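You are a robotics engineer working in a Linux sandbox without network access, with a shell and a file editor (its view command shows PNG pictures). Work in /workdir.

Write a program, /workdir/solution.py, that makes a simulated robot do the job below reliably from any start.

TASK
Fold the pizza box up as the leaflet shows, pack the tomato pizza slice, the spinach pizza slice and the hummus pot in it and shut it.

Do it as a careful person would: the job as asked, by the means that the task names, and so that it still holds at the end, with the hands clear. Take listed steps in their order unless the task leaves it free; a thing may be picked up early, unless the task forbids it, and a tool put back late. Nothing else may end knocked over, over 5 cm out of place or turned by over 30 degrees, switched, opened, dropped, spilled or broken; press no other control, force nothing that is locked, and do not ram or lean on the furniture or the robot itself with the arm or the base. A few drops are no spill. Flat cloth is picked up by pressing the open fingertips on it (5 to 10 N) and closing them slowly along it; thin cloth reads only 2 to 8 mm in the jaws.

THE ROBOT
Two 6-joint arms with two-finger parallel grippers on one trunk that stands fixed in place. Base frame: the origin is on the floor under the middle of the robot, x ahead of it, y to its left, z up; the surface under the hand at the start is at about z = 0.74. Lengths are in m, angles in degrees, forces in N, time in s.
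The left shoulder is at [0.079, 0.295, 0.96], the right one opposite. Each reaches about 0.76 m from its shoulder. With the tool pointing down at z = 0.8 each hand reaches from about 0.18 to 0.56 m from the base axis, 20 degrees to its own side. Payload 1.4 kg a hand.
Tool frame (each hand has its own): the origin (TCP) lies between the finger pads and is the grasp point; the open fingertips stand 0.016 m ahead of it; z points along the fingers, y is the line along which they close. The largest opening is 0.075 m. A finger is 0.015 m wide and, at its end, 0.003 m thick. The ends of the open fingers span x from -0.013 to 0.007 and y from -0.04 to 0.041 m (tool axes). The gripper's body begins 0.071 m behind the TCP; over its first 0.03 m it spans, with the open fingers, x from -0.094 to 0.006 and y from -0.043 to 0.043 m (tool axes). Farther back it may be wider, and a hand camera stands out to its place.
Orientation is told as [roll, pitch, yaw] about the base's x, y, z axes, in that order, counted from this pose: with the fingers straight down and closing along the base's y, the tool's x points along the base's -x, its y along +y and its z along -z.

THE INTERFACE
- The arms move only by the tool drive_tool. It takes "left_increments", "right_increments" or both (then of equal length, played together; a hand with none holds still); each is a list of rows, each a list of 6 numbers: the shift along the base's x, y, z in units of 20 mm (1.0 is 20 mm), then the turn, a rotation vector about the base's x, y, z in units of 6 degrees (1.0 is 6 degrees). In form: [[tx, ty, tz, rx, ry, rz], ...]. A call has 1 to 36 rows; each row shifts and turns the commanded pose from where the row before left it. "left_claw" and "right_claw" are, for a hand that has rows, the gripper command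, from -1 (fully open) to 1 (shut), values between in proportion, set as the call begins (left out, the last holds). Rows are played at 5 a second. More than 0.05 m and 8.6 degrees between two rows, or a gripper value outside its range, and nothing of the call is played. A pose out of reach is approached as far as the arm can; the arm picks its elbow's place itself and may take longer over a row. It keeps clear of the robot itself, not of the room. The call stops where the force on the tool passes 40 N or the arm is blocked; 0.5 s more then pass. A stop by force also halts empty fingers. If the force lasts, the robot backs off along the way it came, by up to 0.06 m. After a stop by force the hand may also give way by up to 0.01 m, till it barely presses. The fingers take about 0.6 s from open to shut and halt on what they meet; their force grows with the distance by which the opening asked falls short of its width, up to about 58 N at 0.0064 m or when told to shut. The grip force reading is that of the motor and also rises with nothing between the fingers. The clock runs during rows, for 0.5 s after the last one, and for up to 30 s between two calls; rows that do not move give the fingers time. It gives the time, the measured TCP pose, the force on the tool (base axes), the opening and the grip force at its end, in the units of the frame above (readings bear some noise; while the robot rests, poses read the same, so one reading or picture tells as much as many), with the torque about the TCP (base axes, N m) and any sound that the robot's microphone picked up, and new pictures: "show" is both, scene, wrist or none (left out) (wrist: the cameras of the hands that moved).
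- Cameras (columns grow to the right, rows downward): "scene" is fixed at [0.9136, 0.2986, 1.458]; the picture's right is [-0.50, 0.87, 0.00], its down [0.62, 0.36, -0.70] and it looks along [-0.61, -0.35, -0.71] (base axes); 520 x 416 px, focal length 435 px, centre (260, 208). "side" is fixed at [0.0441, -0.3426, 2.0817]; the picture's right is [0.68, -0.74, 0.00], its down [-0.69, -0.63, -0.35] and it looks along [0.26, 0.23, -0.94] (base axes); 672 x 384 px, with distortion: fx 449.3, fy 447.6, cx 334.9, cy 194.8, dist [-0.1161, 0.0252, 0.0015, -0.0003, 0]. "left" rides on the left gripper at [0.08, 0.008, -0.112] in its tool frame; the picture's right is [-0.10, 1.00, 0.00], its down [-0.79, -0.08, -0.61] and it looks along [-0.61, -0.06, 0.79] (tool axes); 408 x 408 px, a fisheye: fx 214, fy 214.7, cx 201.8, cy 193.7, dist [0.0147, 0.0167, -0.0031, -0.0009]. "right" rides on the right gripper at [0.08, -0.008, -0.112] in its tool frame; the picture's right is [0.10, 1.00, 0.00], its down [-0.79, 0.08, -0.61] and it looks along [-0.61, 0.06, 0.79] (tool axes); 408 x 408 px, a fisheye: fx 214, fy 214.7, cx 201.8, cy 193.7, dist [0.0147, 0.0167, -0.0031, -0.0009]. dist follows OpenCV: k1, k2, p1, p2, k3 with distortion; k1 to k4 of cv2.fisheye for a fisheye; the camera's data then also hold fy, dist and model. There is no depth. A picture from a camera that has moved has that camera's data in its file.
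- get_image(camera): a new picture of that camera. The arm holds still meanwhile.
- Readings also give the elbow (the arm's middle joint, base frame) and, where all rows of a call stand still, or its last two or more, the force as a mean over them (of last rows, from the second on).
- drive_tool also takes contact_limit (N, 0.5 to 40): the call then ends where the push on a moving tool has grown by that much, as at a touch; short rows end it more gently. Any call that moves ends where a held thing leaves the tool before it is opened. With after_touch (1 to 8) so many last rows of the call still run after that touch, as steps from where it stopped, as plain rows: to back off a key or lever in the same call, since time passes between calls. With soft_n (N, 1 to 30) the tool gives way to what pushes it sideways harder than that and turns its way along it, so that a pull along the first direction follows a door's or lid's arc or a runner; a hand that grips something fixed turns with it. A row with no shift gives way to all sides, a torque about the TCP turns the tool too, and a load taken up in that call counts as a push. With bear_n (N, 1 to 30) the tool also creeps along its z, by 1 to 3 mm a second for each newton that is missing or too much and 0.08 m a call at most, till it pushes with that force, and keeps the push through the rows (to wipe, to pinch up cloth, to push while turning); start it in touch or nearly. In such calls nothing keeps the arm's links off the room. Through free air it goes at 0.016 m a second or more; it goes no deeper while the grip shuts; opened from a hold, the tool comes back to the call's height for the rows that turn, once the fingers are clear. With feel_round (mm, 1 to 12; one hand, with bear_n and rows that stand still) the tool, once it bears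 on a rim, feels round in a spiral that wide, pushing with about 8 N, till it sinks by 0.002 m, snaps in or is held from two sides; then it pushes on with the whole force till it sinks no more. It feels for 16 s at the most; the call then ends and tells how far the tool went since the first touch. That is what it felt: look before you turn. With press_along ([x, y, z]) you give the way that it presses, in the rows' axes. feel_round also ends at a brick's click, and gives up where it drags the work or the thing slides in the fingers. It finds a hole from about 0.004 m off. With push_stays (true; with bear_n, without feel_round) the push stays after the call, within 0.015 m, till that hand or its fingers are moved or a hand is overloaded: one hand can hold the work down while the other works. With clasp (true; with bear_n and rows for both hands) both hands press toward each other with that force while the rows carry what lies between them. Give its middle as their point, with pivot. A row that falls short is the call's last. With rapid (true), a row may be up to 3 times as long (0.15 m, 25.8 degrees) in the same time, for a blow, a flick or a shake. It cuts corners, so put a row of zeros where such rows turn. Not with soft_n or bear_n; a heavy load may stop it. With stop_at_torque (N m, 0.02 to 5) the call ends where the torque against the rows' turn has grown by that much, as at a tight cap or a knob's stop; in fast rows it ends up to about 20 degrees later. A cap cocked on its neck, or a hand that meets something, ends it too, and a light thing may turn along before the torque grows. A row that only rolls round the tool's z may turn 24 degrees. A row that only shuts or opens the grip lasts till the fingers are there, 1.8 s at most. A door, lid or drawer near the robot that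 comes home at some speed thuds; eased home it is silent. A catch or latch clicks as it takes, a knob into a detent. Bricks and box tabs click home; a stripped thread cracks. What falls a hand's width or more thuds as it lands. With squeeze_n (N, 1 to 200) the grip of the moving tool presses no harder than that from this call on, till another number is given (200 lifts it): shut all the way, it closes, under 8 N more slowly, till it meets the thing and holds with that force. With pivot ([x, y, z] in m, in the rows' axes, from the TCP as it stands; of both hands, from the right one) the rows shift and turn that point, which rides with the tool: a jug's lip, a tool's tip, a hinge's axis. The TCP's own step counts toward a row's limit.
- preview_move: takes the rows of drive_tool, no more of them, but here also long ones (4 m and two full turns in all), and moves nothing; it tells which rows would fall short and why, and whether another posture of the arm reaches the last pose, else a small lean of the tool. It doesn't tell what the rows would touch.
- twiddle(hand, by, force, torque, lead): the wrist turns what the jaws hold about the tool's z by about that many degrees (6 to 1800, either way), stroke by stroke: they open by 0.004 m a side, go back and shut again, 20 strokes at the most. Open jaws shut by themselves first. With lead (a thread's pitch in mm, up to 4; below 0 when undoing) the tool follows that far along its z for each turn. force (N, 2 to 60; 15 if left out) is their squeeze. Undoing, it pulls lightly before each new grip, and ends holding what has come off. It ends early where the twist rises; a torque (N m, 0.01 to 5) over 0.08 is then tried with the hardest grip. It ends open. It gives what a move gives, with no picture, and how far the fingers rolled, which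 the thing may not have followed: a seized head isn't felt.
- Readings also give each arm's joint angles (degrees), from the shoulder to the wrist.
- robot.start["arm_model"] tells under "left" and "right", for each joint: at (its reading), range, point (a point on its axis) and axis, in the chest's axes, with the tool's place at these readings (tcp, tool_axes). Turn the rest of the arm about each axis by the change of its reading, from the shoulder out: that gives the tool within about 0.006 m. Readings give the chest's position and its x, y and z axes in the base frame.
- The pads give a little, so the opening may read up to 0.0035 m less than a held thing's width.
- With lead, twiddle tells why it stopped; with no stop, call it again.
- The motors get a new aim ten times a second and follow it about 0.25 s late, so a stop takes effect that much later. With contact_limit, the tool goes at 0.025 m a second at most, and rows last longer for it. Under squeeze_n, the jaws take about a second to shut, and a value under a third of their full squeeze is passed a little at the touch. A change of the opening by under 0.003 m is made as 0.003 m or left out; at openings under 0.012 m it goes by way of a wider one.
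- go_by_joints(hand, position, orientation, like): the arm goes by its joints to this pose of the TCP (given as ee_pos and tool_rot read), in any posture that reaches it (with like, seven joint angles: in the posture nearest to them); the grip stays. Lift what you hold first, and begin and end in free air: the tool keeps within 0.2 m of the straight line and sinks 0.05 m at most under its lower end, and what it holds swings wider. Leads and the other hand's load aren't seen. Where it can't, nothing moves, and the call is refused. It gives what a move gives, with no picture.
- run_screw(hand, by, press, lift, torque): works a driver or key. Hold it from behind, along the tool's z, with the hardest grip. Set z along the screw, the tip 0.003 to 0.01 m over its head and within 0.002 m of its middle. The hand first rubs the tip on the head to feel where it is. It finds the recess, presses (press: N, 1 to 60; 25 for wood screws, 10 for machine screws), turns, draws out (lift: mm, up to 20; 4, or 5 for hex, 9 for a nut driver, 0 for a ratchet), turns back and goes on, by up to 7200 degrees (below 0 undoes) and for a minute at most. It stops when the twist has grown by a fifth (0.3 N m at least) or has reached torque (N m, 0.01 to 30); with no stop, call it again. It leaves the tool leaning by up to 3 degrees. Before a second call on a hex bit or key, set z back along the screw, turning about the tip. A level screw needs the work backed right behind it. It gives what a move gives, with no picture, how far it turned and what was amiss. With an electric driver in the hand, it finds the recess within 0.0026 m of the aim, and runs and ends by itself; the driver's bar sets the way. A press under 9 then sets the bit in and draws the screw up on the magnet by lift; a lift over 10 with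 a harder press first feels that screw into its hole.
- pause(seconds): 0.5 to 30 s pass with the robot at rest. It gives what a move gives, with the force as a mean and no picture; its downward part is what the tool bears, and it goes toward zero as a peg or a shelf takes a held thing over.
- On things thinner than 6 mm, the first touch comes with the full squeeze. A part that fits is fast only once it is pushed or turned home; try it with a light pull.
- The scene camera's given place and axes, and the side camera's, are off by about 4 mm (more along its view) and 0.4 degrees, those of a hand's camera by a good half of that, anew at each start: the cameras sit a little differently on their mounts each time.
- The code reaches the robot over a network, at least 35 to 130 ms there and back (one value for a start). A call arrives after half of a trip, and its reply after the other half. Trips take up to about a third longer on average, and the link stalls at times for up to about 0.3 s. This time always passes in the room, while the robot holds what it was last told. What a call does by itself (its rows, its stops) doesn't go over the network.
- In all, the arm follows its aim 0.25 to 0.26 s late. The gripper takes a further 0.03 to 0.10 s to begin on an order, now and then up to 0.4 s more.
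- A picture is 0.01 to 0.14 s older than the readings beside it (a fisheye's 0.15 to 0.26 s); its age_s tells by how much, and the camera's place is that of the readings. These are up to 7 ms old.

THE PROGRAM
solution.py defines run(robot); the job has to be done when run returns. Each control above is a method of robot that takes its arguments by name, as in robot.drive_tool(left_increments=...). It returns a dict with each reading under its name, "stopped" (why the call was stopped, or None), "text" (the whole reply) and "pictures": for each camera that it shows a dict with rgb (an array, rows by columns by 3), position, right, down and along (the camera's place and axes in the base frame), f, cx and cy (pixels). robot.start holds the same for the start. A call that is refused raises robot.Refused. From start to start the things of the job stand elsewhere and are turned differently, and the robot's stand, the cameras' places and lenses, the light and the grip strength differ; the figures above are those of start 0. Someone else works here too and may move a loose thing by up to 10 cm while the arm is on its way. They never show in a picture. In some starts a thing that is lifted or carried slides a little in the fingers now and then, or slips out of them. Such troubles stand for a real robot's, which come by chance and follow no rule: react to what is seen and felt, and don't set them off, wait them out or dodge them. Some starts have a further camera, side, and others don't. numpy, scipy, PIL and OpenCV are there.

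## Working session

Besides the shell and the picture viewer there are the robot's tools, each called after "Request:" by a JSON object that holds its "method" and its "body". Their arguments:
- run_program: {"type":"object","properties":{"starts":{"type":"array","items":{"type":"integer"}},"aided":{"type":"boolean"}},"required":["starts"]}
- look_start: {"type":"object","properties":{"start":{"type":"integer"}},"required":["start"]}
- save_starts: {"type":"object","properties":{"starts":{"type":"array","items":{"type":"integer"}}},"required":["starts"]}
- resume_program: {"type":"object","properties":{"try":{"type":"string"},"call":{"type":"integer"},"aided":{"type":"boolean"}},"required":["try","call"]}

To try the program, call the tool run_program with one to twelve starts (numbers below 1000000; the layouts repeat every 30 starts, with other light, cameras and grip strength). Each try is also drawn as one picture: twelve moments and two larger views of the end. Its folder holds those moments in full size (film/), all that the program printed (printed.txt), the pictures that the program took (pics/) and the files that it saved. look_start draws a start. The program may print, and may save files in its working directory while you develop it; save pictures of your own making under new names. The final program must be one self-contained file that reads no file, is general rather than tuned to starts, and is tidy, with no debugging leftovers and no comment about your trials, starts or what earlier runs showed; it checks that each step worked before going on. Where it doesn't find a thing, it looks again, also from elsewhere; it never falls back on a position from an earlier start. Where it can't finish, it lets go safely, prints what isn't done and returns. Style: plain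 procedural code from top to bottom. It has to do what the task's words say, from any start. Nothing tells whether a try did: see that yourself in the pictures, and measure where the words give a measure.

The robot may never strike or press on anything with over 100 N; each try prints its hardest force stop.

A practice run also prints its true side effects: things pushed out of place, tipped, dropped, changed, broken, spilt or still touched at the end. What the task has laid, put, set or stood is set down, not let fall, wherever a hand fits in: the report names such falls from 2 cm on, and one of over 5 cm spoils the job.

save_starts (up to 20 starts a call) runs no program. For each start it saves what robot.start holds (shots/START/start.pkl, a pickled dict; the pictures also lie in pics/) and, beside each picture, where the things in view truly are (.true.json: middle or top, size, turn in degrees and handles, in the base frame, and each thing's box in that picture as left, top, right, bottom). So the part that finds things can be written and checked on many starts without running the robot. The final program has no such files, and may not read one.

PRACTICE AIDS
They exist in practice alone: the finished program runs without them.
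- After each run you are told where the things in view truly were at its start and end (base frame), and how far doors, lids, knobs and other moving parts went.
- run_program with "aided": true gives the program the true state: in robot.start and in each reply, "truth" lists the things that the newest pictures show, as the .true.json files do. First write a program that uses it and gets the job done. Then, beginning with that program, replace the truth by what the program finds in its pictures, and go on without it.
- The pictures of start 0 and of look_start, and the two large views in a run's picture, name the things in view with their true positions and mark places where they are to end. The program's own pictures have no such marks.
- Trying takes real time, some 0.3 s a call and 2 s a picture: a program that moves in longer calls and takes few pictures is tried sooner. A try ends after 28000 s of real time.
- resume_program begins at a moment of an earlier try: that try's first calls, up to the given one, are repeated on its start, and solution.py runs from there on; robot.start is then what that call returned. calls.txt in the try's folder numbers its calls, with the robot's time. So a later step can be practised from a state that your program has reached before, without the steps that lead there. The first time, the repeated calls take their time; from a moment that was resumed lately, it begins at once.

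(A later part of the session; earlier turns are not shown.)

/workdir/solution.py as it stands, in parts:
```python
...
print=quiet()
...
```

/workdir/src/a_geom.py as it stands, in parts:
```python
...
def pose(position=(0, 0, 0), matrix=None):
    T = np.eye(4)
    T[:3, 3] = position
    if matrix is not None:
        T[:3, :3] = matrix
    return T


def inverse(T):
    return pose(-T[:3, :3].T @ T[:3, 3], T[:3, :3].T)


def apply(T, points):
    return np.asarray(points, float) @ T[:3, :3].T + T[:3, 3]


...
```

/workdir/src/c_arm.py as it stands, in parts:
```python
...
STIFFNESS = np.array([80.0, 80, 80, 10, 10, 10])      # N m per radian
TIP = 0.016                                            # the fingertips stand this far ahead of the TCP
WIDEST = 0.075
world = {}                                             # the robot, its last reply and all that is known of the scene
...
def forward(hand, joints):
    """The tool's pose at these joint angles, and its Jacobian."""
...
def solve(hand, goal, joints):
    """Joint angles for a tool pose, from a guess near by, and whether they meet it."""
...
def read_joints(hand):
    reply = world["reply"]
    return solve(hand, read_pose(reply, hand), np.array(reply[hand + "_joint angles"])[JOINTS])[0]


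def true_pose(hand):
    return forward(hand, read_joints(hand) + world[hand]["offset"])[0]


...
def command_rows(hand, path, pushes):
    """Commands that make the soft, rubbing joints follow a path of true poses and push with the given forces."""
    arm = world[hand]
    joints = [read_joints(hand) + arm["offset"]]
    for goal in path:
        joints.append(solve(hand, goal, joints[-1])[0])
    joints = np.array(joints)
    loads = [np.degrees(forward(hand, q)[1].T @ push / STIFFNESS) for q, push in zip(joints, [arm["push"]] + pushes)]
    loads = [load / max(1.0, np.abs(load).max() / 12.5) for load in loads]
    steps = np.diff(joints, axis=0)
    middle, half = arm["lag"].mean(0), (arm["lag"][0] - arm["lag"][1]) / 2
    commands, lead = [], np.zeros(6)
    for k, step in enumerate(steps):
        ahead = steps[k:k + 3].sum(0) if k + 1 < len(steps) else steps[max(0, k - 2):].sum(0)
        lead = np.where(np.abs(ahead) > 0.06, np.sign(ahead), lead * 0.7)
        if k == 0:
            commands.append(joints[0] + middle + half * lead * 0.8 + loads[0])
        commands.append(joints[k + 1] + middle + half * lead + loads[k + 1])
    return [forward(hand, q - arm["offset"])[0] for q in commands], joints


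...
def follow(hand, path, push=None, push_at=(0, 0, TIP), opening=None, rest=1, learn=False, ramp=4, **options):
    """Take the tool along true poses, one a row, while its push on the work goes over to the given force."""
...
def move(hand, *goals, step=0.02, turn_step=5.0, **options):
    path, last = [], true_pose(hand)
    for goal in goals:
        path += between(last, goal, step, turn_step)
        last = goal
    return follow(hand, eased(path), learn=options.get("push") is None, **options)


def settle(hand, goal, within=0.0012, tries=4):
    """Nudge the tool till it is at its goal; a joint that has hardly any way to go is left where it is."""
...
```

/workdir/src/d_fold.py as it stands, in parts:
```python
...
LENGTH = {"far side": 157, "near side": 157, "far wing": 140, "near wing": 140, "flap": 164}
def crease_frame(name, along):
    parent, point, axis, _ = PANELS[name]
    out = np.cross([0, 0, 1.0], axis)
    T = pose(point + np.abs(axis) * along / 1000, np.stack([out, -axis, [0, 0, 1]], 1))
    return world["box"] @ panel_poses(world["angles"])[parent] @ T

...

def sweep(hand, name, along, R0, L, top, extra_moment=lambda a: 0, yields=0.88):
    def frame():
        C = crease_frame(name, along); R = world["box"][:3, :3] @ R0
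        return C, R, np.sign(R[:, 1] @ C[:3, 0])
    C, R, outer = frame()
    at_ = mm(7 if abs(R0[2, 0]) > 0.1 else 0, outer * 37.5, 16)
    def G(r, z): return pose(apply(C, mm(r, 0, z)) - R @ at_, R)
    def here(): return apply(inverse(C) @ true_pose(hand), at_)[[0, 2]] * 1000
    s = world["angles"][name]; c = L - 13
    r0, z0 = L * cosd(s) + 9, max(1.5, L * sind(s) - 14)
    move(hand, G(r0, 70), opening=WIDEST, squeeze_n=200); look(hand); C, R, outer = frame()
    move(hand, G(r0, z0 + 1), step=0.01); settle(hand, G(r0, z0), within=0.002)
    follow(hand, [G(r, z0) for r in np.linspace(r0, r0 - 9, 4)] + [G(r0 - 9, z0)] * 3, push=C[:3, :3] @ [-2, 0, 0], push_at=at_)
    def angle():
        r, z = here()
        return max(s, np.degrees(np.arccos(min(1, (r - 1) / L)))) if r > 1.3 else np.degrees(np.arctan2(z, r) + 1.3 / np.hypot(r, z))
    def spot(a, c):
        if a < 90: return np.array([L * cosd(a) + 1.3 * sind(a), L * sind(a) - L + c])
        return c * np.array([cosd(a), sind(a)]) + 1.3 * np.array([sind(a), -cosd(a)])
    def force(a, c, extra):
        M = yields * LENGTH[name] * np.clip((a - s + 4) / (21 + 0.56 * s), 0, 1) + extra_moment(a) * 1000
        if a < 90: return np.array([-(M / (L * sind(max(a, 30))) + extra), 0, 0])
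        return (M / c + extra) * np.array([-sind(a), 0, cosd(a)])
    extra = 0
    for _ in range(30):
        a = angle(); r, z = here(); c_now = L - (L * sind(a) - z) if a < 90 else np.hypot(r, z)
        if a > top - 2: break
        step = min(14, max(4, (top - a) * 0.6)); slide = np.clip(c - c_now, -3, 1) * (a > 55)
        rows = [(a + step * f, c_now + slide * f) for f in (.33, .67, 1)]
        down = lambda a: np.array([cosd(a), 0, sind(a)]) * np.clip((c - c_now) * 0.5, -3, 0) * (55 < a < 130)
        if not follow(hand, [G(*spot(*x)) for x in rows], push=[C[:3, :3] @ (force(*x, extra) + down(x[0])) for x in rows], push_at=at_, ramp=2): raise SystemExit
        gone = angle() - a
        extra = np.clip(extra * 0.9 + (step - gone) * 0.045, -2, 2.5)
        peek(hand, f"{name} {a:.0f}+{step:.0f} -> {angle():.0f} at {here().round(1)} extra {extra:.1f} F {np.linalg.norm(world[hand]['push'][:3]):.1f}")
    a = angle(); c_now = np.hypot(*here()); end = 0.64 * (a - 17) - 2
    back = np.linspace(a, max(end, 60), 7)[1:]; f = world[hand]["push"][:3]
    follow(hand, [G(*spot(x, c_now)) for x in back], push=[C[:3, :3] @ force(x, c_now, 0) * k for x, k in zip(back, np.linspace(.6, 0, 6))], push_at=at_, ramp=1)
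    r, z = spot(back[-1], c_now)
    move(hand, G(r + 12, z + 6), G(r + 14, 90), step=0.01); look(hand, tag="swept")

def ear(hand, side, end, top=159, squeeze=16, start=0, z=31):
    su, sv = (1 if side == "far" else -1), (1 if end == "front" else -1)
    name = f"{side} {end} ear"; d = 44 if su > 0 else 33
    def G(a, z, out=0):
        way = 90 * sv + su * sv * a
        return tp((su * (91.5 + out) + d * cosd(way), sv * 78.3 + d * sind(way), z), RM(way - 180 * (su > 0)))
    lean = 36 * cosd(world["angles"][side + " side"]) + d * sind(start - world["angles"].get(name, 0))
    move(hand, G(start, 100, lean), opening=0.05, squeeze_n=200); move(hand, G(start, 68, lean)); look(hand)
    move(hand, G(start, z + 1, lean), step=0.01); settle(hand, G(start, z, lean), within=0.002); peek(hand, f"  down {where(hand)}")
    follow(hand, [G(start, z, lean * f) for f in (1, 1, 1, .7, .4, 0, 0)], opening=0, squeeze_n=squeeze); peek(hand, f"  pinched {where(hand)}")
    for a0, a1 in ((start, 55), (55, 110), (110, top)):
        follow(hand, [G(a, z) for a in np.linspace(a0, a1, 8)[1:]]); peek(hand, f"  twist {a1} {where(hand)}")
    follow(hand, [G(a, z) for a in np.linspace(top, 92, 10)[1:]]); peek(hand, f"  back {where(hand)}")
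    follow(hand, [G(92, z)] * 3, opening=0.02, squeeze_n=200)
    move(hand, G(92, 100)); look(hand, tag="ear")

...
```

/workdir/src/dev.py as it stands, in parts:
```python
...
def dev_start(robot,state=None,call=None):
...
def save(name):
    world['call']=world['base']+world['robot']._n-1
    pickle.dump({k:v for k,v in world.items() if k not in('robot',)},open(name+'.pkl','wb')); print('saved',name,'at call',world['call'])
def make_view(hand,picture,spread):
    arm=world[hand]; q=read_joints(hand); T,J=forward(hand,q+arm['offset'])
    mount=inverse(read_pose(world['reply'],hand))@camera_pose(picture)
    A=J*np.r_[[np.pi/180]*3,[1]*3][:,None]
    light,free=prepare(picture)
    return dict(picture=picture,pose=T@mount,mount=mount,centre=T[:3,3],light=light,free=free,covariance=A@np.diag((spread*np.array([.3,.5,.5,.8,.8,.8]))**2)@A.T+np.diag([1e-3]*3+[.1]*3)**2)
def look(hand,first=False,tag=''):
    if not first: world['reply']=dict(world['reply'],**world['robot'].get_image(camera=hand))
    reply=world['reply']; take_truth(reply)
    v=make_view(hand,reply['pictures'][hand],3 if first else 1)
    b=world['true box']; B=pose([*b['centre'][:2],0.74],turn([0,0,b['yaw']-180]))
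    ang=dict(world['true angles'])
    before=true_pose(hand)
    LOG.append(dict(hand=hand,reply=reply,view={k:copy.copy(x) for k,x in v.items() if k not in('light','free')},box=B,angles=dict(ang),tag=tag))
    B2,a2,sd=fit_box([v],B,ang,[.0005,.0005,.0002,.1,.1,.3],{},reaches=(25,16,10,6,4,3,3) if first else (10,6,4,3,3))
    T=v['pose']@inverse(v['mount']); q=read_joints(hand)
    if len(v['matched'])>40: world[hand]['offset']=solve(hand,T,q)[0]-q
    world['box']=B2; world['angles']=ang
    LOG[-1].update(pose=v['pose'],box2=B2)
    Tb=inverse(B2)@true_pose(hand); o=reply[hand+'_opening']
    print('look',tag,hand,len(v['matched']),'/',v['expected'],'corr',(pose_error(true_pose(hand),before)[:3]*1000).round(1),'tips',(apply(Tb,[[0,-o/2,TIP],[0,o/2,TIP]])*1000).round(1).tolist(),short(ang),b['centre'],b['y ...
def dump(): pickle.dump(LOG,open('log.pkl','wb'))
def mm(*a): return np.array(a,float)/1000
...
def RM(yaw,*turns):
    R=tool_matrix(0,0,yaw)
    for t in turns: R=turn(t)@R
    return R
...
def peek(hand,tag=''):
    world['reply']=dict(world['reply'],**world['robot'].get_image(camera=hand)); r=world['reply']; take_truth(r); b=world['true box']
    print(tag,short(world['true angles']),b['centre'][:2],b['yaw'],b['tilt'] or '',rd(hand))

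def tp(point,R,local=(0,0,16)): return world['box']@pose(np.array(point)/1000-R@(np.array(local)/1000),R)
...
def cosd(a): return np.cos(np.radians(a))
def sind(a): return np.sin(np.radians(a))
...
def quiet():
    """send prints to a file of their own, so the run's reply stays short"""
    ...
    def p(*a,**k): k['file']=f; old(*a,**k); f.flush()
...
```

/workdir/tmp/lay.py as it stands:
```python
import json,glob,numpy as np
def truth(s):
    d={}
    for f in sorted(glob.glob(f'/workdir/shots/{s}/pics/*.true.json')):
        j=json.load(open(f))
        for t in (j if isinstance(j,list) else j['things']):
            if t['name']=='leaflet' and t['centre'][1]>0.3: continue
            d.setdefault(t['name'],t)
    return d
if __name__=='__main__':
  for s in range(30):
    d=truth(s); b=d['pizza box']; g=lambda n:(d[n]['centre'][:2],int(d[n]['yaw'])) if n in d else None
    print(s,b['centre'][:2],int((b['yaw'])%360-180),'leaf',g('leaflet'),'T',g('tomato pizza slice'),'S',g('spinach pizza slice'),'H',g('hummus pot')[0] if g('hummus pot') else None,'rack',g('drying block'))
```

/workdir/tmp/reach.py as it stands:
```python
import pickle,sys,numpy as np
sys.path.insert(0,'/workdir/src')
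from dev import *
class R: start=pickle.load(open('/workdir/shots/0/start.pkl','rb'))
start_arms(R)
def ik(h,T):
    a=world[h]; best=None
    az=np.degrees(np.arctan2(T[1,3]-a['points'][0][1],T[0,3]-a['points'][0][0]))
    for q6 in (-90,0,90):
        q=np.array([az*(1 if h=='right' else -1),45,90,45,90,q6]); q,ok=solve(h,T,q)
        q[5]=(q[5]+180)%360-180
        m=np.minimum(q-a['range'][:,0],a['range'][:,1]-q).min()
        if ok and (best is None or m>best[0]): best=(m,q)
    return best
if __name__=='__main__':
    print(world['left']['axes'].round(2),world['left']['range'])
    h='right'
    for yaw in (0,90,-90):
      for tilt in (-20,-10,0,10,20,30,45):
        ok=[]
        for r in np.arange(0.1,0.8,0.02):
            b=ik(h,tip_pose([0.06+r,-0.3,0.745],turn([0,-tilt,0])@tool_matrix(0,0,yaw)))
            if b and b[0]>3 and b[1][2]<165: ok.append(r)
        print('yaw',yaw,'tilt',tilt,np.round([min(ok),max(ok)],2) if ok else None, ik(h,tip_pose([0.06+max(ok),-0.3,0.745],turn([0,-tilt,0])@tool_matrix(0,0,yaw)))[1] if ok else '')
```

View /workdir/start0/pics/000_scene.png

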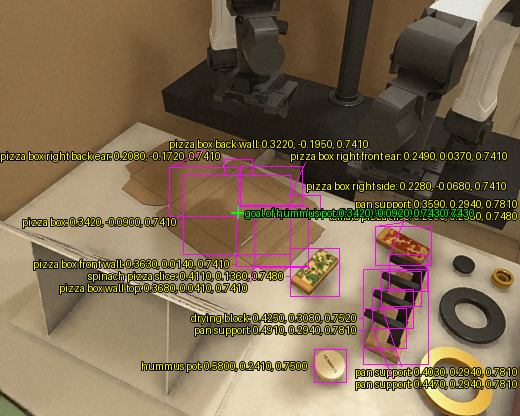

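```bash
cd /workdir; ls runs | tail -30; cat tmp/q.sh tmp/p.sh tmp/mont.py; cat runs/049_start28/solution.py; cat runs/048_start28/solution.py; ls runs/048_start28 runs/048_start28/film; cat tmp/coll.py
```

```text
021_start0
022_start28
023_start28
024_start28
025_start28
026_start28
027_start28
028_start28
029_start28
030_start28
031_start28
032_start28
033_start28
034_start28
035_start28
036_start28
037_start28
038_start28
039_start28
040_start28
041_start28
042_start28
043_start28
044_start28
045_start28
046_start28
047_start28
048_start28
049_start28
050_start28
#!/bin/bash
/workdir/tmp/p.sh 500 260 | grep -v '^look  ' | sed -E 's/\[0\.[0-9]+, -?0\.[0-9]+\] -?[0-9]+\.0//' | tail -n ${1:-30} | cut -c1-${2:-200}
#!/bin/bash
# print the newest run's output, compactly
d=$(ls -d /workdir/runs/* | tail -1); sed -e 's/np.float64//g' -e "s/'//g" -e 's/, 0.741\]/]/' $d/out.txt | head -${1:-200} | cut -c1-${2:-220}
import sys,cv2,numpy as np
# usage: mont.py cols scale file[:x0,y0,x1,y1] ...
cols=int(sys.argv[1]); sc=float(sys.argv[2]); ims=[]
for f in sys.argv[3:]:
    f,_,c=f.partition(':'); im=cv2.imread(f)
    if c: x0,y0,x1,y1=map(int,c.split(',')); im=im[y0:y1,x0:x1]
    im=cv2.resize(im,None,fx=sc,fy=sc,interpolation=cv2.INTER_CUBIC); cv2.putText(im,f.split('/')[-1][:-4],(3,14),0,0.5,(0,0,255),1); ims.append(im)
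H=max(i.shape[0] for i in ims);W=max(i.shape[1] for i in ims)
ims=[cv2.copyMakeBorder(i,0,H-i.shape[0],0,W-i.shape[1],0) for i in ims]
while len(ims)%cols: ims.append(ims[0]*0)
cv2.imwrite('/workdir/tmp/a.png',np.vstack([np.hstack(ims[r:r+cols]) for r in range(0,len(ims),cols)]))
import sys; sys.path.insert(0,'/workdir/src')
from d_fold import *
print=quiet()
def run(robot):
    dev_start(robot,'/workdir/runs/048_start28/dragged.pkl')
    L=RM(0,[0,-8,0],[-22,0,0])
    move('left',tp((0,-30,130),L))
    hold('left',0,-58,L,press=23); save('held')
    sweep('right','far wing',-195,RM(90,[12,0,0]),40.6,158); save('wing1')
    move('right',tp((-60,-220,100),RM(90,[12,0,0])))
    sweep('right','near wing',-195,RM(90,[12,0,0]),40.6,158); save('wing2')
    move('right',tp((0,-290,100),RM(0)))
    sweep('right','flap',0,RM(0),40.3,95); save('flap')
    dump()
import sys; sys.path.insert(0,'/workdir/src')
from d_fold import *
print=quiet()
def run(robot):
    dev_start(robot,'/workdir/runs/046_start28/free.pkl')
    move('right',tp((60,-220,130),RM(90)))
    drag('left',(0,95)); save('dragged')
    L=RM(0,[0,-8,0],[-22,0,0])
    move('left',tp((0,-30,130),L))
    hold('left',0,-58,L,press=23)
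    sweep('right','far wing',-195,RM(90,[12,0,0]),40.6,160); save('wing1')
    move('right',tp((-60,-220,100),RM(90,[12,0,0])))
    sweep('right','near wing',-195,RM(90,[12,0,0]),40.6,160); save('wing2')
    move('right',tp((0,-290,100),RM(0)))
    sweep('right','flap',0,RM(0),40.3,98); save('flap')
    dump()
runs/048_start28:
calls.txt
dragged.pkl
film
film.png
flap.pkl
log.pkl
out.txt
pics
printed.txt
solution.py
wing1.pkl
wing2.pkl

runs/048_start28/film:
00_635s.png
01_635s.png
02_669s.png
03_669s.png
04_706s.png
05_706s.png
06_745s.png
07_745s.png
08_784s.png
09_784s.png
10_797s.png
11_797s.png
import sys; sys.path.insert(0,'/workdir/tmp')
from reach import *
from scipy.spatial import cKDTree
def boxpts(x,y,z,n=6):
    g=np.stack(np.meshgrid(*[np.linspace(a,b,max(2,int(abs(b-a)/n)+1)) for a,b in (x,y,z)]),-1).reshape(-1,3); return g
def cyl(a,b,r,n=8):
    a,b=np.array(a,float),np.array(b,float); d=unit(b-a); e=unit(np.cross(d,[.3,.5,.8])); f=np.cross(d,e)
    return np.array([a+(b-a)*t+rr*(e*np.cos(p)+f*np.sin(p)) for t in np.linspace(0,1,int(np.linalg.norm(b-a)/n)+2) for rr in ((r,r/2) if t in(0,1) else (r,)) for p in np.linspace(0,6.28,int(r*6.28/n)+3)])
Z=[16,-4,-33,-55,-70]; XM=[-8,-20,-45,-94,-94]; TH=[3,8,20,28,28]
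FIN=np.array([(x,t*(1 if x>-30 else .55),z) for z in np.arange(16,-71,-4.) for x in np.linspace(6.5,np.interp(-z,-np.array(Z),XM),10) for t in (0,np.interp(-z,-np.array(Z),TH))])
BODY=np.vstack([boxpts((-94,6),(-43,43),(-71,-101),8),cyl((-44,0,-101),(-44,0,-200),31),cyl((-14,0,-125),(80,0,-112),5),boxpts((68,92),(-20,20),(-100,-124),8)])
def handpts(w): return np.vstack([FIN+[0,w/2,0],(FIN+[0,w/2,0])*[1,-1,1],BODY])
def cloud(h,T,w,arm=True):
    P=apply(T,handpts(w)/1000)*1000
    if not arm: return P
    r=ik(h,T)
    if r is None: return None
    a=world[h]; M=np.eye(4); pts=[]; ax=[]
    for p,x,ang in zip(a['points'],a['axes'],r[1]-a['at']):
        pts.append(apply(M,p)*1000); ax.append(M[:3,:3]@x); M=M@about(p,x*ang)
    c=apply(T,mm(-44,0,-166))*1000; d=unit(pts[4]-c)
    return np.vstack([P,cyl(c+d*25,c+d*78,33),cyl(pts[3]-ax[3]*40,pts[3]+ax[3]*40,38),cyl(pts[3],c+d*50,33),cyl(pts[2],pts[3],33,12),cyl(pts[1],pts[2],35,15)])
def gap(A,B): return -1 if A is None or B is None else cKDTree(A).query(B)[0].min().round(0)
def boxcloud(angles,names=None):
    out=[]
    for n,T in panel_poses(angles).items():
        if names and n not in names: continue
        o=PANELS[n][3]; g=boxpts((o[:,0].min()*1000,o[:,0].max()*1000),(o[:,1].min()*1000,o[:,1].max()*1000),(0,2.6),3)
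        g=g[inside(o,g[:,:2]/1000*0.9999)]; out.append(apply(world['box']@T,g/1000)*1000)
    return np.vstack(out)
def margin(h,T):
    r=ik(h,T)
    return -99 if r is None else int(min(r[0],170-r[1][2]))
if __name__=='__main__':
    world['box']=pose([0.388,-0.124,0.74],turn([0,0,5]))
    for ln,L,v in (('used',RM(-15,[-33,-10,0]),45),('y0l35',RM(0,[-35,0,0]),50),('y0l40',RM(0,[-40,0,0]),50),('y-20',RM(-20,[-40,-10,0]),50),('y-90',RM(-90,[-35,0,0]),50),('y-90',RM(-90,[-45,0,0]),50)):
        A=cloud('left',tp((0,v,4),L),0)
        for lean,vp in ((15,-25),(25,-35),(35,-35)):
            R=RM(90,[lean,0,0])
            print(ln,margin('left',tp((0,v,4),L)),lean,vp,[[gap(A,cloud('right',tp((s*u,vp,z),R,(7,-s*37.5,16)),75)) for u,z in((146,80),(146,4),(91,35),(55,12),(100,80))] for s in (1,-1)],[margin('right',tp((u,vp,4),R)) for u in(110,-110)])
```

```bash
cd /workdir; grep -E "wing|flap|swept" runs/049_start28/out.txt | sed -e 's/np.float64//g' -e "s/'//g" -e 's/, 0.741\]/]/' -e 's/ w 7[0-9.]* g.*//' | cut -c1-150; python3 tmp/lay.py | cut -c1-200
```

```text
look  left 139 / 182 corr [-0.1  3.6 -2.4] tips [[-0.1, -51.5, 90.7], [-0.1, -51.5, 90.7]] {ns: 90, nfe: 90, front: 89, top: 93, nbe: 82, inner: 87, f
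far wing 26+14 -> 38 at [32.9 10.6] extra 0.1 F 4.7 {fw: 26} [0.38, -0.044] -172.0 
far wing 38+14 -> 47 at [28.8 17.3] extra 0.3 F 3.9 {fw: 36} [0.38, -0.044] -173.0 
far wing 47+14 -> 54 at [24.8 22.5] extra 0.6 F 4.0 {back: 2, fw: 42} [0.38, -0.044] -173.0 
far wing 54+14 -> 59 at [21.6 24.5] extra 0.9 F 4.5 {fw: 46} [0.38, -0.044] -173.0 
far wing 59+14 -> 69 at [15.7 26.3] extra 1.0 F 4.6 {back: 0, fw: 55} [0.38, -0.044] -173.0 
far wing 69+14 -> 81 at [ 7.4 30.4] extra 1.0 F 4.2 {fw: 68} [0.38, -0.044] -173.0 
far wing 81+14 -> 95 at [-1.5 32.1] extra 0.9 F 5.7 {fw: 81} [0.379, -0.044] -173.0 
far wing 95+14 -> 106 at [-8.  32.2] extra 0.9 F 5.6 {fw: 90} [0.379, -0.044] -173.0 
far wing 106+14 -> 108 at [-9.4 32.4] extra 1.4 F 5.8 {fw: 92} [0.379, -0.044] -173.0 
far wing 108+14 -> 128 at [-16.   22.3] extra 1.0 F 6.2 {fw: 105} [0.379, -0.044] -173.0 
far wing 128+14 -> 128 at [-15.6  21.7] extra 1.5 F 5.4 {} [0.379, -0.044] -173.0 
far wing 128+14 -> 142 at [-20.4  17.4] extra 1.4 F 6.0 {fw: 119} [0.379, -0.044] -173.0 
far wing 142+9 -> 162 at [-28.4  10.5] extra 0.8 F 5.8 {fw: 150} [0.379, -0.044] -173.0 
look swept right 77 / 105 corr [0.6 1.4 0.3] tips [[107.6, -184.6, 92.2], [32.6, -186.2, 92.1]] {fw: 77} [0.379, -0.044] -173.0 0 F [0.3, -0.3, -4.5] 
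saved wing1 at call 520
near wing 12+14 -> 30 at [36.3 15.9] extra -0.2 F 4.0 {back: 2, nw: 18} [0.38, -0.044] -173.0 
near wing 30+14 -> 36 at [34.  22.8] extra 0.2 F 4.2 {back: 3, nw: 24} [0.38, -0.044] -173.0 
near wing 36+14 -> 114 at [-15.5  37.9] extra -2.0 F 4.2 {back: 0, nw: 13} [0.38, -0.044] -173.0 
near wing 114+14 -> 120 at [-12.9  25.2] extra -1.4 F 3.2 {} [0.38, -0.044] -173.0 
near wing 120+14 -> 154 at [-35.1  18.7] extra -2.0 F 3.0 {} [0.38, -0.044] -173.0 
near wing 154+4 -> 165 at [-37.8  11.8] extra -2.0 F 1.4 {} [0.38, -0.044] -173.0 
look swept right 129 / 153 corr [-0.2  0.2  0.1] tips [[-25.0, -188.5, 94.4], [-100.1, -188.2, 94.1]] {} [0.38, -0.044] -173.0 0 F [0.1, -0.8, -3.1] g
saved wing2 at call 544
flap 36+14 -> 45 at [29.6  9.3] extra 0.2 F 4.7 {flap: 26} [0.38, -0.044] -173.0 
flap 45+14 -> 51 at [26.5 14.3] extra 0.6 F 4.4 {flap: 34} [0.38, -0.044] -173.0 
flap 51+14 -> 57 at [22.9 19. ] extra 0.9 F 4.5 {flap: 42} [0.38, -0.044] -173.0 
flap 57+14 -> 67 at [16.7 24.9] extra 1.0 F 4.6 {flap: 55} [0.38, -0.043] -173.0 
flap 67+14 -> 82 at [ 6.3 30.3] extra 0.8 F 4.7 {flap: 72} [0.38, -0.043] -173.0 
flap 82+8 -> 102 at [-4.4 26.5] extra 0.2 F 4.7 {flap: 88} [0.38, -0.043] -173.0 
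look swept right 126 / 147 corr [ 0.8  0.2 -0.5] tips [[0.5, -319.8, 89.6], [0.5, -244.7, 89.6]] {flap: 44} [0.38, -0.043] -173.0 0 F [-0.1, 0.1, -3.7
saved flap at call 564
0 [0.342, -0.09] -11 leaf None T ([0.26, 0.268], 170) S ([0.411, 0.136], -100) H [0.58, 0.241] rack ([0.425, 0.308], -90)
1 [0.458, -0.256] -16 leaf None T ([0.575, 0.103], 177) S ([0.463, 0.088], 120) H [0.353, 0.138] rack None
2 [0.433, -0.16] 18 leaf None T ([0.351, 0.131], -61) S ([0.591, 0.051], -79) H [0.64, -0.034] rack None
3 [0.407, -0.19] -5 leaf None T ([0.272, 0.158], 161) S ([0.474, 0.101], -12) H [0.616, 0.213] rack None
4 [0.491, -0.015] 22 leaf None T ([0.382, 0.283], -16) S ([0.521, 0.248], -113) H [0.633, 0.173] rack None
5 [0.397, -0.103] 21 leaf None T ([0.259, 0.2], 24) S ([0.404, 0.176], 72) H [0.589, 0.119] rack ([0.425, 0.308], -90)
6 [0.467, -0.195] -17 leaf None T ([0.413, 0.104], 150) S ([0.582, 0.051], -97) H [0.722, 0.125] rack None
7 [0.459, -0.171] -20 leaf None T ([0.36, 0.145], -29) S ([0.687, 0.049], 29) H [0.591, 0.056] rack None
8 [0.424, -0.109] 20 leaf None T ([0.349, 0.16], -122) S ([0.502, 0.089], -116) H [0.645, 0.088] rack None
9 [0.452, -0.178] -11 leaf None T ([0.363, 0.098], 111) S ([0.496, 0.054], -104) H [0.601, 0.039] rack ([0.525, 0.158], -90)
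10 [0.498, -0.061] 5 leaf None T ([0.418, 0.335], -42) S ([0.636, 0.198], 4) H [0.441, 0.215] rack None
11 [0.367, -0.184] 9 leaf None T ([0.42, 0.155], -94) S ([0.541, 0.013], 45) H [0.601, 0.128] rack None
12 [0.511, -0.16] -21 leaf None T ([0.342, 0.173], 49) S ([0.495, 0.155], -18) H [0.624, 0.238] rack None
13 [0.488, -0.26] 9 leaf None T ([0.54, 0.026], 126) S ([0.686, -0.092], -175) H [0.653, 0.013] rack None
14 [0.429, -0.143] -39 leaf None T ([0.331, 0.203], 167) S ([0.458, 0.129], -101) H [0.589, 0.051] rack ([0.475, 0.258], -90)
15 [0.363, -0.054] 15 leaf None T ([0.342, 0.187], -78) S ([0.25, 0.279], -95) H [0.462, 0.172] rack None
16 [0.474, -0.191] -8 leaf None T ([0.316, 0.094], 41) S ([0.451, 0.049], -80) H [0.309, 0.248] rack ([0.475, 0.258], -90)
17 [0.4, -0.163] 9 leaf None T ([0.333, 0.171], 178) S ([0.435, 0.13], -134) H [0.595, 0.078] rack None
18 [0.464, -0.076] -11 leaf None T ([0.352, 0.223], 156) S ([0.751, 0.155], -111) H [0.64, 0.117] rack ([0.525, 0.258], -90)
19 [0.503, -0.166] 0 leaf None T ([0.398, 0.042], 162) S ([0.504, 0.083], -33) H [0.64, 0.05] rack None
20 [0.453, -0.101] 7 leaf None T ([0.373, 0.178], -4) S ([0.525, 0.131], -103) H [0.601, 0.21] rack None
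21 [0.339, -0.117] -14 leaf None T ([0.302, 0.148], -65) S ([0.447, 0.133], 21) H [0.57, 0.214] rack None
22 [0.411, 0.02] -7 leaf None T ([0.315, 0.29], -130) S ([0.534, 0.253], -93) H [0.688, 0.189] rack None
23 [0.428, -0.204] -24 leaf None T ([0.379, 0.079], -173) S ([0.566, 0.077], 176) H [0.717, 0.188] rack None
24 [0.509, -0.148] -27 leaf None T ([0.4, 0.105], 125) S ([0.59, 0.11], -100) H [0.741, 0.125] rack ([0.575, 0.208], -90)
25 [0.476, -0.189] -1 leaf None T ([0.337, 0.105], 10) S ([0.475, 0.074], -115) H [0.62, 0.035] rack None
26 [0.434, -0.175] -24 leaf None T ([0.307, 0.162], 53) S ([0.509, 0.075], -88) H [0.605, 0.158] rack None
27 [0.471, -0.19] -4 leaf None T ([0.321, 0.158], -88) S ([0.345, 0.068], -112) H [0.519, 0.144] rack ([0.475, 0.258], -90)
28 [0.387, -0.124] 4 leaf None T ([0.326, 0.181], -153) S ([0.573, 0.091], 11) H [0.711, 0.115] rack None
29 [0.452, -0.122] -24 leaf None T ([0.383, 0.239], -170) S ([0.574, 0.12], 164) H [0.374, 0.123] rack None
```

```bash
cd /workdir; cat > tmp/flexfit.py <<'E'
import pickle,numpy as np
np.set_printoptions(suppress=True,precision=3,linewidth=160)
o=pickle.load(open('runs/050_start28/flex.pkl','rb')); S=np.array([80.,80,80,10,10,10])
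for use in('push','cmd'):
    A=[];y=[]
    for grp in (o[:15],o[15:]):
        a=[];b=[]
        for d in grp:
            J=d['J']; Jp=J[:3]+np.cross(J[3:].T,d['T'][:3,:3]@[0,0,.016]).T
            load=J.T@d['push']/S if use=='push' else np.radians(d['cmd']-d['q'])
            M=np.vstack([Jp*1000,J[3:]*60])
            a.append(M*load); b.append(M@np.radians(d['off']))
        a=np.array(a);b=np.array(b); A.append((a-a.mean(0)).reshape(-1,6)); y.append((b-b.mean(0)).ravel())
    A=np.vstack(A);y=np.concatenate(y)
    for G in (np.eye(6),np.array([[1,1,1,0,0,0],[0,0,0,1,1,1]]).T,np.ones((6,1))):
        x=np.linalg.lstsq(A@G,y,rcond=None)[0]; print(use,x,'rms',y.std().round(2),(y-A@G@x).std().round(2))
E
python3 tmp/flexfit.py; cat runs/037_start28/solution.py; cat runs/045_start28/solution.py runs/046_start28/solution.py
```

```text
push [-0.006 -0.028 -0.071 -0.064 -0.106  0.007] rms 0.94 0.48
push [-0.043 -0.072] rms 0.94 0.49
push [-0.057] rms 0.94 0.51
cmd [-0.038 -0.032 -0.063 -0.068 -0.099  0.005] rms 0.94 0.48
cmd [-0.042 -0.076] rms 0.94 0.49
cmd [-0.058] rms 0.94 0.52
import sys; sys.path.insert(0,'/workdir/src')
from d_fold import *
print=quiet()
def run(robot):
    dev_start(robot,'/workdir/runs/028_start28/lifted.pkl')
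    ears=lambda a: np.interp(a,[133,142],[0,0.15])
    move('right',tp((-110,-100,110),RM(90,[28,0,0])))
    hold('left',10,50); sweep('right','near side',-35,RM(90,[28,0,0]),49,158,ears)
    unhold('left'); hold('left',-50,50); sweep('right','far side',-35,RM(90,[28,0,0]),49,158,ears); save('sides')
    dump()
import sys; sys.path.insert(0,'/workdir/src')
from d_fold import *
print=quiet()
def run(robot):
    dev_start(robot,'/workdir/runs/044_start28/rolled.pkl')
    hand='left'; u=-5
    def st(tag): print([l for l in world['reply']['text'].split('\n') if not l.startswith(('left','right','chest','t:'))]); peek(hand, f"{tag} {where(hand)} {sounds()}")
    G=lambda z: tp((u,77.5,z),RM(0))
    move(hand,G(66),opening=0,squeeze_n=200); settle(hand,G(58)); st('above')
    move(hand,G(53),step=0.003,push=[0,0,0])
    for f in (5,10,15,20,25):
        follow(hand,[G(52)]*5,push=[0,0,-f]); st(f'press {f}')
    T = true_pose(hand)
    follow(hand, [T] * 4); st('eased')
    move(hand, pose([0, 0, 0.06]) @ T); look(hand, tag="rolled")
    print([ (t['name'],t) for t in world['reply']['truth'] if 'top' in t['name'] or 'inner' in t['name'] or 'tab' in t['name']])
    save('rolled')
    dump()
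import sys; sys.path.insert(0,'/workdir/src')
from d_fold import *
print=quiet()
def run(robot):
    dev_start(robot,'/workdir/runs/045_start28/rolled.pkl')
    move('left',tp((-20,200,170),RM(0)))
    unhold('right',110)
    move('right',tp((60,-200,110),RM(90))); save('free')
    stroke('right','far wing',-220,90,40.6,150)
    save('wing1')
    dump()
```

```bash
cd /workdir; python3 - <<'E'
import re
s=open('src/c_arm.py').read()
s=s.replace('''TIP = 0.016 ''','''FLEX = np.array([0.03, 0.035, 0.065, 0.065, 0.1, 0])     # the share of a joint's give that its reading misses
TIP = 0.016 ''')
s=s.replace('''def true_pose(hand):
    return forward(hand, read_joints(hand) + world[hand]["offset"])[0]
''','''def give(hand, joints, push):
    """How far each joint's command has to lead for the tool to push with this force and torque."""
    lead = np.degrees(forward(hand, joints)[1].T @ push / STIFFNESS)
    return lead / max(1.0, np.abs(lead).max() / 12.5)


def true_joints(hand):
    joints = read_joints(hand) + world[hand]["offset"]
    return joints - FLEX * give(hand, joints, world[hand]["push"])


def true_pose(hand):
    return forward(hand, true_joints(hand))[0]
''')
s=s.replace('''    joints = [read_joints(hand) + arm["offset"]]
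    for goal''','''    joints = [true_joints(hand)]
    for goal''')
s=s.replace('''    loads = [np.degrees(forward(hand, q)[1].T @ push / STIFFNESS) for q, push in zip(joints, [arm["push"]] + pushes)]
    loads = [load / max(1.0, np.abs(load).max() / 12.5) for load in loads]
''','''    loads = [(1 + FLEX) * give(hand, q, push) for q, push in zip(joints, [arm["push"]] + pushes)]
''')
open('src/c_arm.py','w').write(s)
s=open('src/dev.py').read()
s=s.replace("q=read_joints(hand); T,J=forward(hand,q+arm['offset'])","T,J=forward(hand,true_joints(hand))")
s=s.replace("T=v['pose']@inverse(v['mount']); q=read_joints(hand)\n    if len(v['matched'])>40: world[hand]['offset']=solve(hand,T,q)[0]-q","T=v['pose']@inverse(v['mount']); q=true_joints(hand)\n    if len(v['matched'])>40: world[hand]['offset']=world[hand]['offset']+solve(hand,T,q)[0]-q")
open('src/dev.py','w').write(s)
s=open('src/d_fold.py').read()
i=s.index('def sweep('); j=s.index('def ear(')
s=s[:i]+'''def sweep(hand, name, along, R0, L, top, extra_moment=lambda a: 0, yields=0.88):
    def frame():
        C = crease_frame(name, along); R = world["box"][:3, :3] @ R0
        return C, R, np.sign(R[:, 1] @ C[:3, 0])
    C, R, outer = frame()
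    at_ = mm(7 if abs(R0[2, 0]) > 0.1 else 0, outer * 37.5, 16); bias = 0
    def G(r, z): return pose(apply(C, mm(r + bias, 0, z)) - R @ at_, R)
    def here(): return apply(inverse(C) @ true_pose(hand), at_)[[0, 2]] * 1000 - [bias, 0]
    def go(spots, forces, **options):
        if not follow(hand, [G(*p) for p in spots], push=[C[:3, :3] @ [f[0], 0, f[1]] for f in forces], push_at=at_, **options): raise SystemExit
    def way(a): return np.array([cosd(a), sind(a)])
    s = world["angles"][name]; edge = L * way(s) + 1.3 * way(s - 90)
    z0 = max(0.0, edge[1] - 14); lap = edge[1] - z0
    move(hand, G(edge[0] + 9, 70), opening=WIDEST, squeeze_n=200); look(hand); C, R, outer = frame()
    move(hand, G(edge[0] + 9, z0 + 1), step=0.01); settle(hand, G(edge[0] + 9, z0), within=0.002)
    grip = min(3.8, 1.5 + 2.5 * cosd(s))
    go([(r, z0) for r in np.linspace(edge[0] + 9, edge[0], 4)] + [(edge[0], z0)] * 4, [(0, 0)] * 3 + [(-grip * f, 0) for f in (.3, .6, 1, 1, 1)], ramp=1)
    if s < 35: bias = float(np.clip(here()[0] - edge[0], -6, 3))
    peek(hand, f"{name} touched, bias {bias:.1f} at {here().round(1)} lap {lap:.1f}")
    def state():
        r, z = here()
        if r > 1.3: return np.degrees(np.arctan2(z + lap, r) + 1.3 / L), min(L - lap, max(z, L - lap - 6)) if r < 8 else L - lap
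        return np.degrees(np.arctan2(z, r) + 1.3 / np.hypot(r, z)), np.hypot(r, z)
    def spot(a, c): return L * way(a) + 1.3 * way(a - 90) - [0, lap] if a < 90 else c * way(a) + 1.3 * way(a - 90)
    def force(a, c, extra):
        M = yields * LENGTH[name] * np.clip((a - s + 4) / (21 + 0.56 * s), 0, 1) + extra_moment(a) * 1000
        if a < 90:
            F = max(M / L / max(sind(a), 0.85), grip * (a < 60)) + extra * sind(a)
            return np.array([-F, np.clip((M / L + extra - F * sind(a)) / max(cosd(a), 0.5), -0.3 * F, 0.3 * F)])
        return (M / c + extra) * way(a + 90) - way(a) * np.clip(1 + (c - L + 10) * 0.4, 0.5, 3)
    extra = 0
    for _ in range(40):
        a, c = state()
        if a > top - 2 or extra > 2.9: break
        step = min(11, max(4, (top - a) * 0.6))
        rows = [a + step * f for f in (.33, .67, 1)]
        go([spot(x, c) for x in rows], [force(x, c, extra) for x in rows], ramp=2)
        gone = state()[0] - a
        extra = np.clip(extra * 0.95 + (step * 0.8 - gone) * 0.06, -2, 3)
        peek(hand, f"{name} {a:.0f}+{step:.0f} -> {state()[0]:.0f} at {here().round(1)} extra {extra:.1f} F {np.linalg.norm(world[hand]['push'][:3]):.1f}")
    a, c = state(); back = np.linspace(a, max(0.64 * (a - 17) - 2, 60), 7)[1:]
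    go([spot(x, c) for x in back], [force(x, c, 0) * k for x, k in zip(back, np.linspace(.6, 0, 6))], ramp=1)
    r, z = spot(back[-1], c); bias = 0
    move(hand, G(r + 12, z + 6), G(r + 14, 90), step=0.01); look(hand, tag="swept")

'''+s[j:]
open('src/d_fold.py','w').write(s)
E
cat > solution.py <<'E'
import sys; sys.path.insert(0,'/workdir/src')
from d_fold import *
print=quiet()
def run(robot):
    dev_start(robot,'/workdir/runs/049_start28/held.pkl')
    sweep('right','far wing',-190,RM(90,[12,0,0]),40.6,172); save('wing1')
    move('right',tp((-60,-220,100),RM(90,[12,0,0])))
    sweep('right','near wing',-190,RM(90,[12,0,0]),40.6,172); save('wing2')
    move('right',tp((0,-290,100),RM(0)))
    sweep('right','flap',0,RM(0),40.3,100); save('flap')
    dump()
E
cat > tmp/q.sh <<'E'
#!/bin/bash
/workdir/tmp/p.sh 900 300 | grep -v '^look  ' | sed -E -e 's/ w 7[0-9.]* g.*//' -e 's/ +/ /g' | tail -n ${1:-30} | cut -c1-${2:-200}
E
```

```text
(no output)
```

Request:
{"method": "resume_program", "body": {"try": "049_start28", "call": 487, "aided": true}}

```text
start 28: the program ran to its end; ended at 806 s after 114 calls; force stops 0; side effects: pz box is still touched; picture: runs/051_start28/film.png
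truly, at the start (base frame, m): pizza box middle [0.387, -0.124, 0.741], turned -176.0 degrees; tomato pizza slice middle [0.326, 0.181, 0.748], turned -153.0 degrees; pizza box inside top [0.387, -0.126, 0.743], turned -176.0 degrees; spinach pizza slice middle [0.573, 0.091, 0.748], turned 11.0 degrees; hummus pot middle [0.711, 0.115, 0.75], turned -168.0 degrees; pizza box right side middle [0.271, -0.133, 0.741], turned to 0.0 degrees (shut 90.0, open 0.0); burner body middle [0.463, 0.58, 0.788], turned -90.0 degrees; pizza box right front ear middle [0.263, -0.026, 0.741], turned to -0.0 degrees (shut 90.0, open 0.0); small flame crown middle [0.298, 0.412, 0.75], turned -90.0 degrees; pizza box front wall middle [0.379, -0.018, 0.741], turned to -0.0 degrees (shut 90.0, open 0.0); pizza box wall top middle [0.377, 0.01, 0.741], turned to -0.0 degrees (shut 90.0, open 0.0); pizza box right back ear middle [0.28, -0.238, 0.741], turned to 0.0 degrees (shut 90.0, open 0.0); pizza box back wall middle [0.395, -0.23, 0.741], turned to -0.0 degrees (shut 90.0, open 0.0); pizza box inner wall middle [0.375, 0.037, 0.741], turned to 0.0 degrees (shut 90.0, open 0.0); enamel ring middle [0.408, 0.377, 0.747], turned -90.0 degrees; small enamel disc middle [0.298, 0.34, 0.747], turned -90.0 degrees
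truly, at the end (base frame, m): pizza box middle [0.381, -0.043, 0.741], turned -171.0 degrees; tomato pizza slice middle [0.326, 0.181, 0.748], turned -153.0 degrees; pizza box inside top [0.381, -0.044, 0.743], turned -171.0 degrees; spinach pizza slice middle [0.573, 0.091, 0.748], turned 11.0 degrees; hummus pot middle [0.711, 0.115, 0.75], turned -168.0 degrees; pizza box back wall middle [0.398, -0.148, 0.742], turned to 0.3 degrees (shut 90.0, open 0.0); pizza box right back ear middle [0.331, -0.134, 0.766], turned to 82.2 degrees (shut 90.0, open 0.0); pizza box left back ear middle [0.458, -0.114, 0.766], turned to 81.6 degrees (shut 90.0, open 0.0); pizza box lid flap middle [0.427, -0.335, 0.757], turned to 51.8 degrees (shut 90.0, open 0.0); pizza box right side middle [0.291, -0.057, 0.766], turned to 90.3 degrees (shut 90.0, open 0.0); pizza box left side middle [0.472, -0.028, 0.766], turned to 89.6 degrees (shut 90.0, open 0.0); pizza box lid middle [0.413, -0.247, 0.742], turned to -0.3 degrees (shut 90.0, open 0.0); pizza box inner wall middle [0.37, 0.031, 0.766], turned to 86.7 degrees (shut 90.0, open 0.0); pizza box front wall middle [0.368, 0.038, 0.766], turned to 89.4 degrees (shut 90.0, open 0.0); pizza box wall top middle [0.369, 0.035, 0.79], turned to 92.4 degrees (shut 90.0, open 0.0); pizza box left lid wing middle [0.499, -0.237, 0.76], turned to 91.9 degrees (shut 90.0, open 0.0)
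truly, parts that move: pizza box right side turns from 90 (shut) to 0 (open) degrees: 0 at the start, 0 to 90.4 on the way, 90.3 at the end; pizza box right front ear turns from 90 (shut) to 0 (open) degrees: -0 at the start, -0 to -0 on the way, -0 at the end; pizza box front wall turns from 90 (shut) to 0 (open) degrees: -0 at the start, -0 to 89.4 on the way, 89.4 at the end; pizza box wall top turns from 90 (shut) to 0 (open) degrees: -0 at the start, -0 to 92.6 on the way, 92.4 at the end; pizza box right back ear turns from 90 (shut) to 0 (open) degrees: 0 at the start, 0 to 82.3 on the way, 82.2 at the end; pizza box back wall turns from 90 (shut) to 0 (open) degrees: -0 at the start, -0.1 to 4.2 on the way, 0.3 at the end; pizza box inner wall turns from 90 (shut) to 0 (open) degrees: 0 at the start, 0 to 86.7 on the way, 86.7 at the end; pizza box left side turns from 90 (shut) to 0 (open) degrees: 89.7 at the start, 89.6 to 89.7 on the way, 89.6 at the end
```

```bash
cd /workdir; tmp/q.sh 70 130
```

```text
far wing touched, bias -1.0 at [39.8 2.5] lap 8.1 {} [0.38, -0.044] -172.0 
far wing 17+11 -> 25 at [37.8 8.2] extra 0.0 F 3.8 {fw: 21} [0.38, -0.044] -172.0 
far wing 25+11 -> 35 at [34.8 14.8] extra -0.1 F 3.9 {fw: 31} [0.38, -0.044] -172.0 
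far wing 35+11 -> 44 at [31.8 21.1] extra -0.1 F 3.8 {back: 2, fw: 37} [0.38, -0.044] -173.0 
far wing 44+11 -> 49 at [29.4 24.1] extra 0.2 F 3.7 {fw: 40} [0.38, -0.044] -173.0 
far wing 49+11 -> 55 at [26.6 26.9] extra 0.4 F 3.6 {fw: 45} [0.38, -0.044] -173.0 
far wing 55+11 -> 59 at [23.6 28.8] extra 0.6 F 3.7 {fw: 49} [0.38, -0.044] -173.0 
far wing 59+11 -> 66 at [19.3 31.6] extra 0.7 F 3.8 {fw: 56} [0.38, -0.044] -173.0 
far wing 66+11 -> 74 at [13.6 32.9] extra 0.7 F 3.8 {fw: 64} [0.379, -0.044] -173.0 
far wing 74+11 -> 82 at [ 7.4 33.1] extra 0.7 F 3.8 {back: 0, fw: 74} [0.379, -0.044] -173.0 
far wing 82+11 -> 92 at [ 0.1 33.8] extra 0.6 F 4.9 {fw: 85} [0.379, -0.044] -173.0 
far wing 92+11 -> 103 at [-6.4 32.4] extra 0.4 F 4.8 {fw: 93} [0.379, -0.044] -173.0 
far wing 103+11 -> 108 at [-8.7 31. ] extra 0.6 F 4.6 {fw: 97} [0.379, -0.044] -173.0 
far wing 108+11 -> 118 at [-13.9 29.4] extra 0.6 F 4.8 {fw: 106} [0.379, -0.044] -173.0 
far wing 118+11 -> 122 at [-15.9 27.4] extra 0.8 F 4.7 {fw: 110} [0.379, -0.044] -173.0 
far wing 122+11 -> 136 at [-20.7 21.5] extra 0.4 F 4.9 {fw: 124} [0.379, -0.044] -173.0 
far wing 136+11 -> 144 at [-24.1 19.2] extra 0.5 F 4.6 {fw: 134} [0.379, -0.044] -173.0 
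far wing 144+11 -> 166 at [-31.4 9. ] extra -0.4 F 4.6 {fw: 160} [0.379, -0.044] -173.0 
far wing 166+4 -> 174 at [-31.8 4.9] extra -0.6 F 3.9 {fw: 171} [0.379, -0.044] -173.0 
look swept right 82 / 117 corr [0.9 2.2 0.6] tips [[103.3, -178.0, 94.0], [28.2, -179.9, 93.6]] {fw: 92} [0.379, -0.044] -173.0 0 
saved wing1 at call 535
near wing touched, bias 3.0 at [52. 6.7] lap 7.0 {} [0.379, -0.044] -173.0 
near wing 17+11 -> 27 at [35.8 10.1] extra -0.1 F 3.8 {nw: 18} [0.38, -0.044] -173.0 
near wing 27+11 -> 35 at [34.8 16. ] extra -0.1 F 3.8 {back: 2, nw: 21} [0.38, -0.044] -173.0 
near wing 35+11 -> 42 at [33.4 21.2] extra 0.1 F 3.8 {back: 4, nw: 24} [0.38, -0.044] -173.0 
near wing 42+11 -> 46 at [31.6 23.4] extra 0.4 F 3.9 {nw: 27} [0.38, -0.044] -173.0 
near wing 46+11 -> 47 at [30.6 24.3] extra 0.8 F 4.1 {} [0.38, -0.044] -173.0 
near wing 47+11 -> 50 at [29.1 25.8] extra 1.1 F 4.5 {nw: 30} [0.38, -0.043] -172.0 
near wing 50+11 -> 52 at [27.7 26.2] extra 1.5 F 4.5 {} [0.38, -0.043] -172.0 
near wing 52+11 -> 52 at [27.6 26.3] extra 1.9 F 4.8 {lid: 2} [0.381, -0.043] -172.0 
near wing 52+11 -> 54 at [26.2 27. ] extra 2.2 F 5.2 {} [0.381, -0.043] -172.0 
near wing 54+11 -> 55 at [25.4 27.1] extra 2.6 F 5.4 {} [0.381, -0.043] -171.0 
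near wing 55+11 -> 56 at [24.6 27.4] extra 2.9 F 5.7 {} [0.381, -0.043] -171.0 
look swept right 85 / 103 corr [-0.3 0.6 0.3] tips [[-54.2, -182.7, 94.7], [-129.2, -178.9, 94.3]] {back: 0, lid: 0, nw: 13} [0.38
saved wing2 at call 570
flap touched, bias -5.5 at [39.1 2.9] lap 9.9 {} [0.381, -0.043] -171.0 
flap 20+11 -> 29 at [36.7 8.7] extra 0.0 F 3.8 {flap: 24} [0.381, -0.043] -171.0 
flap 29+11 -> 37 at [33.9 13.7] extra 0.0 F 4.0 {flap: 32} [0.381, -0.043] -171.0 
flap 37+11 -> 44 at [31.5 18.2] extra 0.2 F 4.3 {flap: 37} [0.381, -0.043] -171.0 
flap 44+11 -> 50 at [28.8 22. ] extra 0.3 F 4.4 {flap: 44} [0.381, -0.043] -171.0 
flap 50+11 -> 57 at [24.2 24.6] extra 0.4 F 4.4 {flap: 53} [0.381, -0.043] -171.0 
flap 57+11 -> 65 at [19.3 27.9] extra 0.4 F 4.2 {flap: 61} [0.381, -0.043] -171.0 
flap 65+11 -> 74 at [12.8 30.8] extra 0.4 F 4.1 {flap: 71} [0.381, -0.043] -171.0 
flap 74+11 -> 89 at [ 1.8 30.9] extra -0.0 F 4.0 {flap: 88} [0.381, -0.043] -171.0 
flap 89+6 -> 103 at [-5.5 29.8] extra -0.5 F 4.8 {flap: 102} [0.381, -0.043] -171.0 
look swept right 88 / 142 corr [ 0.2 -0.2 -1.7] tips [[-1.5, -318.9, 86.8], [-1.2, -243.8, 86.8]] {flap: 52} [0.381, -0.043] -171.
saved flap at call 601
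```

```bash
cd /workdir; grep -n "look" runs/051_start28/out.txt | sed -e 's/np.float64//g' | cut -c1-220; sed -n '536,546p' runs/051_start28/calls.txt | cut -c1-250; ls runs/051_start28/pics | sed -n '45,60p' | tr '\n' ' '; ls runs/051_start28/film
```

```text
1:look  right 99 / 118 corr [-1.9 -3.1 -3.3] tips [[135.5, -185.8, 71.2], [60.4, -186.3, 70.7]] {'ns': 90, 'nfe': 90, 'front': 89, 'top': 93, 'nbe': 82, 'inner': 87, 'fs': 90, 'fbe': 82, 'ffe': 90, 'fw': 13, 'nw': 12, 'f
21:look swept right 82 / 117 corr [0.9 2.2 0.6] tips [[103.3, -178.0, 94.0], [28.2, -179.9, 93.6]] {'fw': 92} [0.379, -0.044, 0.741] -173.0 0 F [-0.1, 1.1, -3.6] g 0.1
23:look  right 91 / 99 corr [ 1.8 -0.6  3.2] tips [[-60.5, -183.5, 76.5], [-135.6, -183.6, 75.4]] {} [0.379, -0.044, 0.741] -173.0 0 F [5.4, -1.1, -1.4] g 0.1
36:look swept right 85 / 103 corr [-0.3  0.6  0.3] tips [[-54.2, -182.7, 94.7], [-129.2, -178.9, 94.3]] {'back': 0, 'lid': 0, 'nw': 13} [0.381, -0.043, 0.741] -171.0 0 F [1.0, -0.7, -3.3] g 0.1
38:look  right 128 / 144 corr [-0.3  1.2 -3.9] tips [[1.3, -330.4, 65.9], [1.1, -255.3, 66.1]] {} [0.381, -0.043, 0.741] -171.0 0 F [0.6, 1.4, 3.1] g 0.0
49:look swept right 88 / 142 corr [ 0.2 -0.2 -1.7] tips [[-1.5, -318.9, 86.8], [-1.2, -243.8, 86.8]] {'flap': 52} [0.381, -0.043, 0.741] -171.0 0 F [0.1, -0.4, -4.0] g 0.1
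536 730.5 s drive_tool
537 732.7 s drive_tool
538 732.8 s get_image
539 735.9 s drive_tool
540 737.0 s drive_tool
541 738.3 s drive_tool
542 739.5 s drive_tool
543 740.7 s drive_tool
544 743.3 s drive_tool
545 743.4 s get_image
546 745.0 s drive_tool
607_right.json 607_right.png 615_right.json 615_right.png 617_right.json 617_right.png 619_right.json 619_right.png 621_right.json 621_right.png 623_right.json 623_right.png 625_right.json 625_right.png 627_right.json 627_right.png 00_667s.png
01_667s.png
02_702s.png
03_702s.png
04_702s.png
05_739s.png
06_739s.png
07_778s.png
08_778s.png
09_778s.png
10_806s.png
11_806s.png
```

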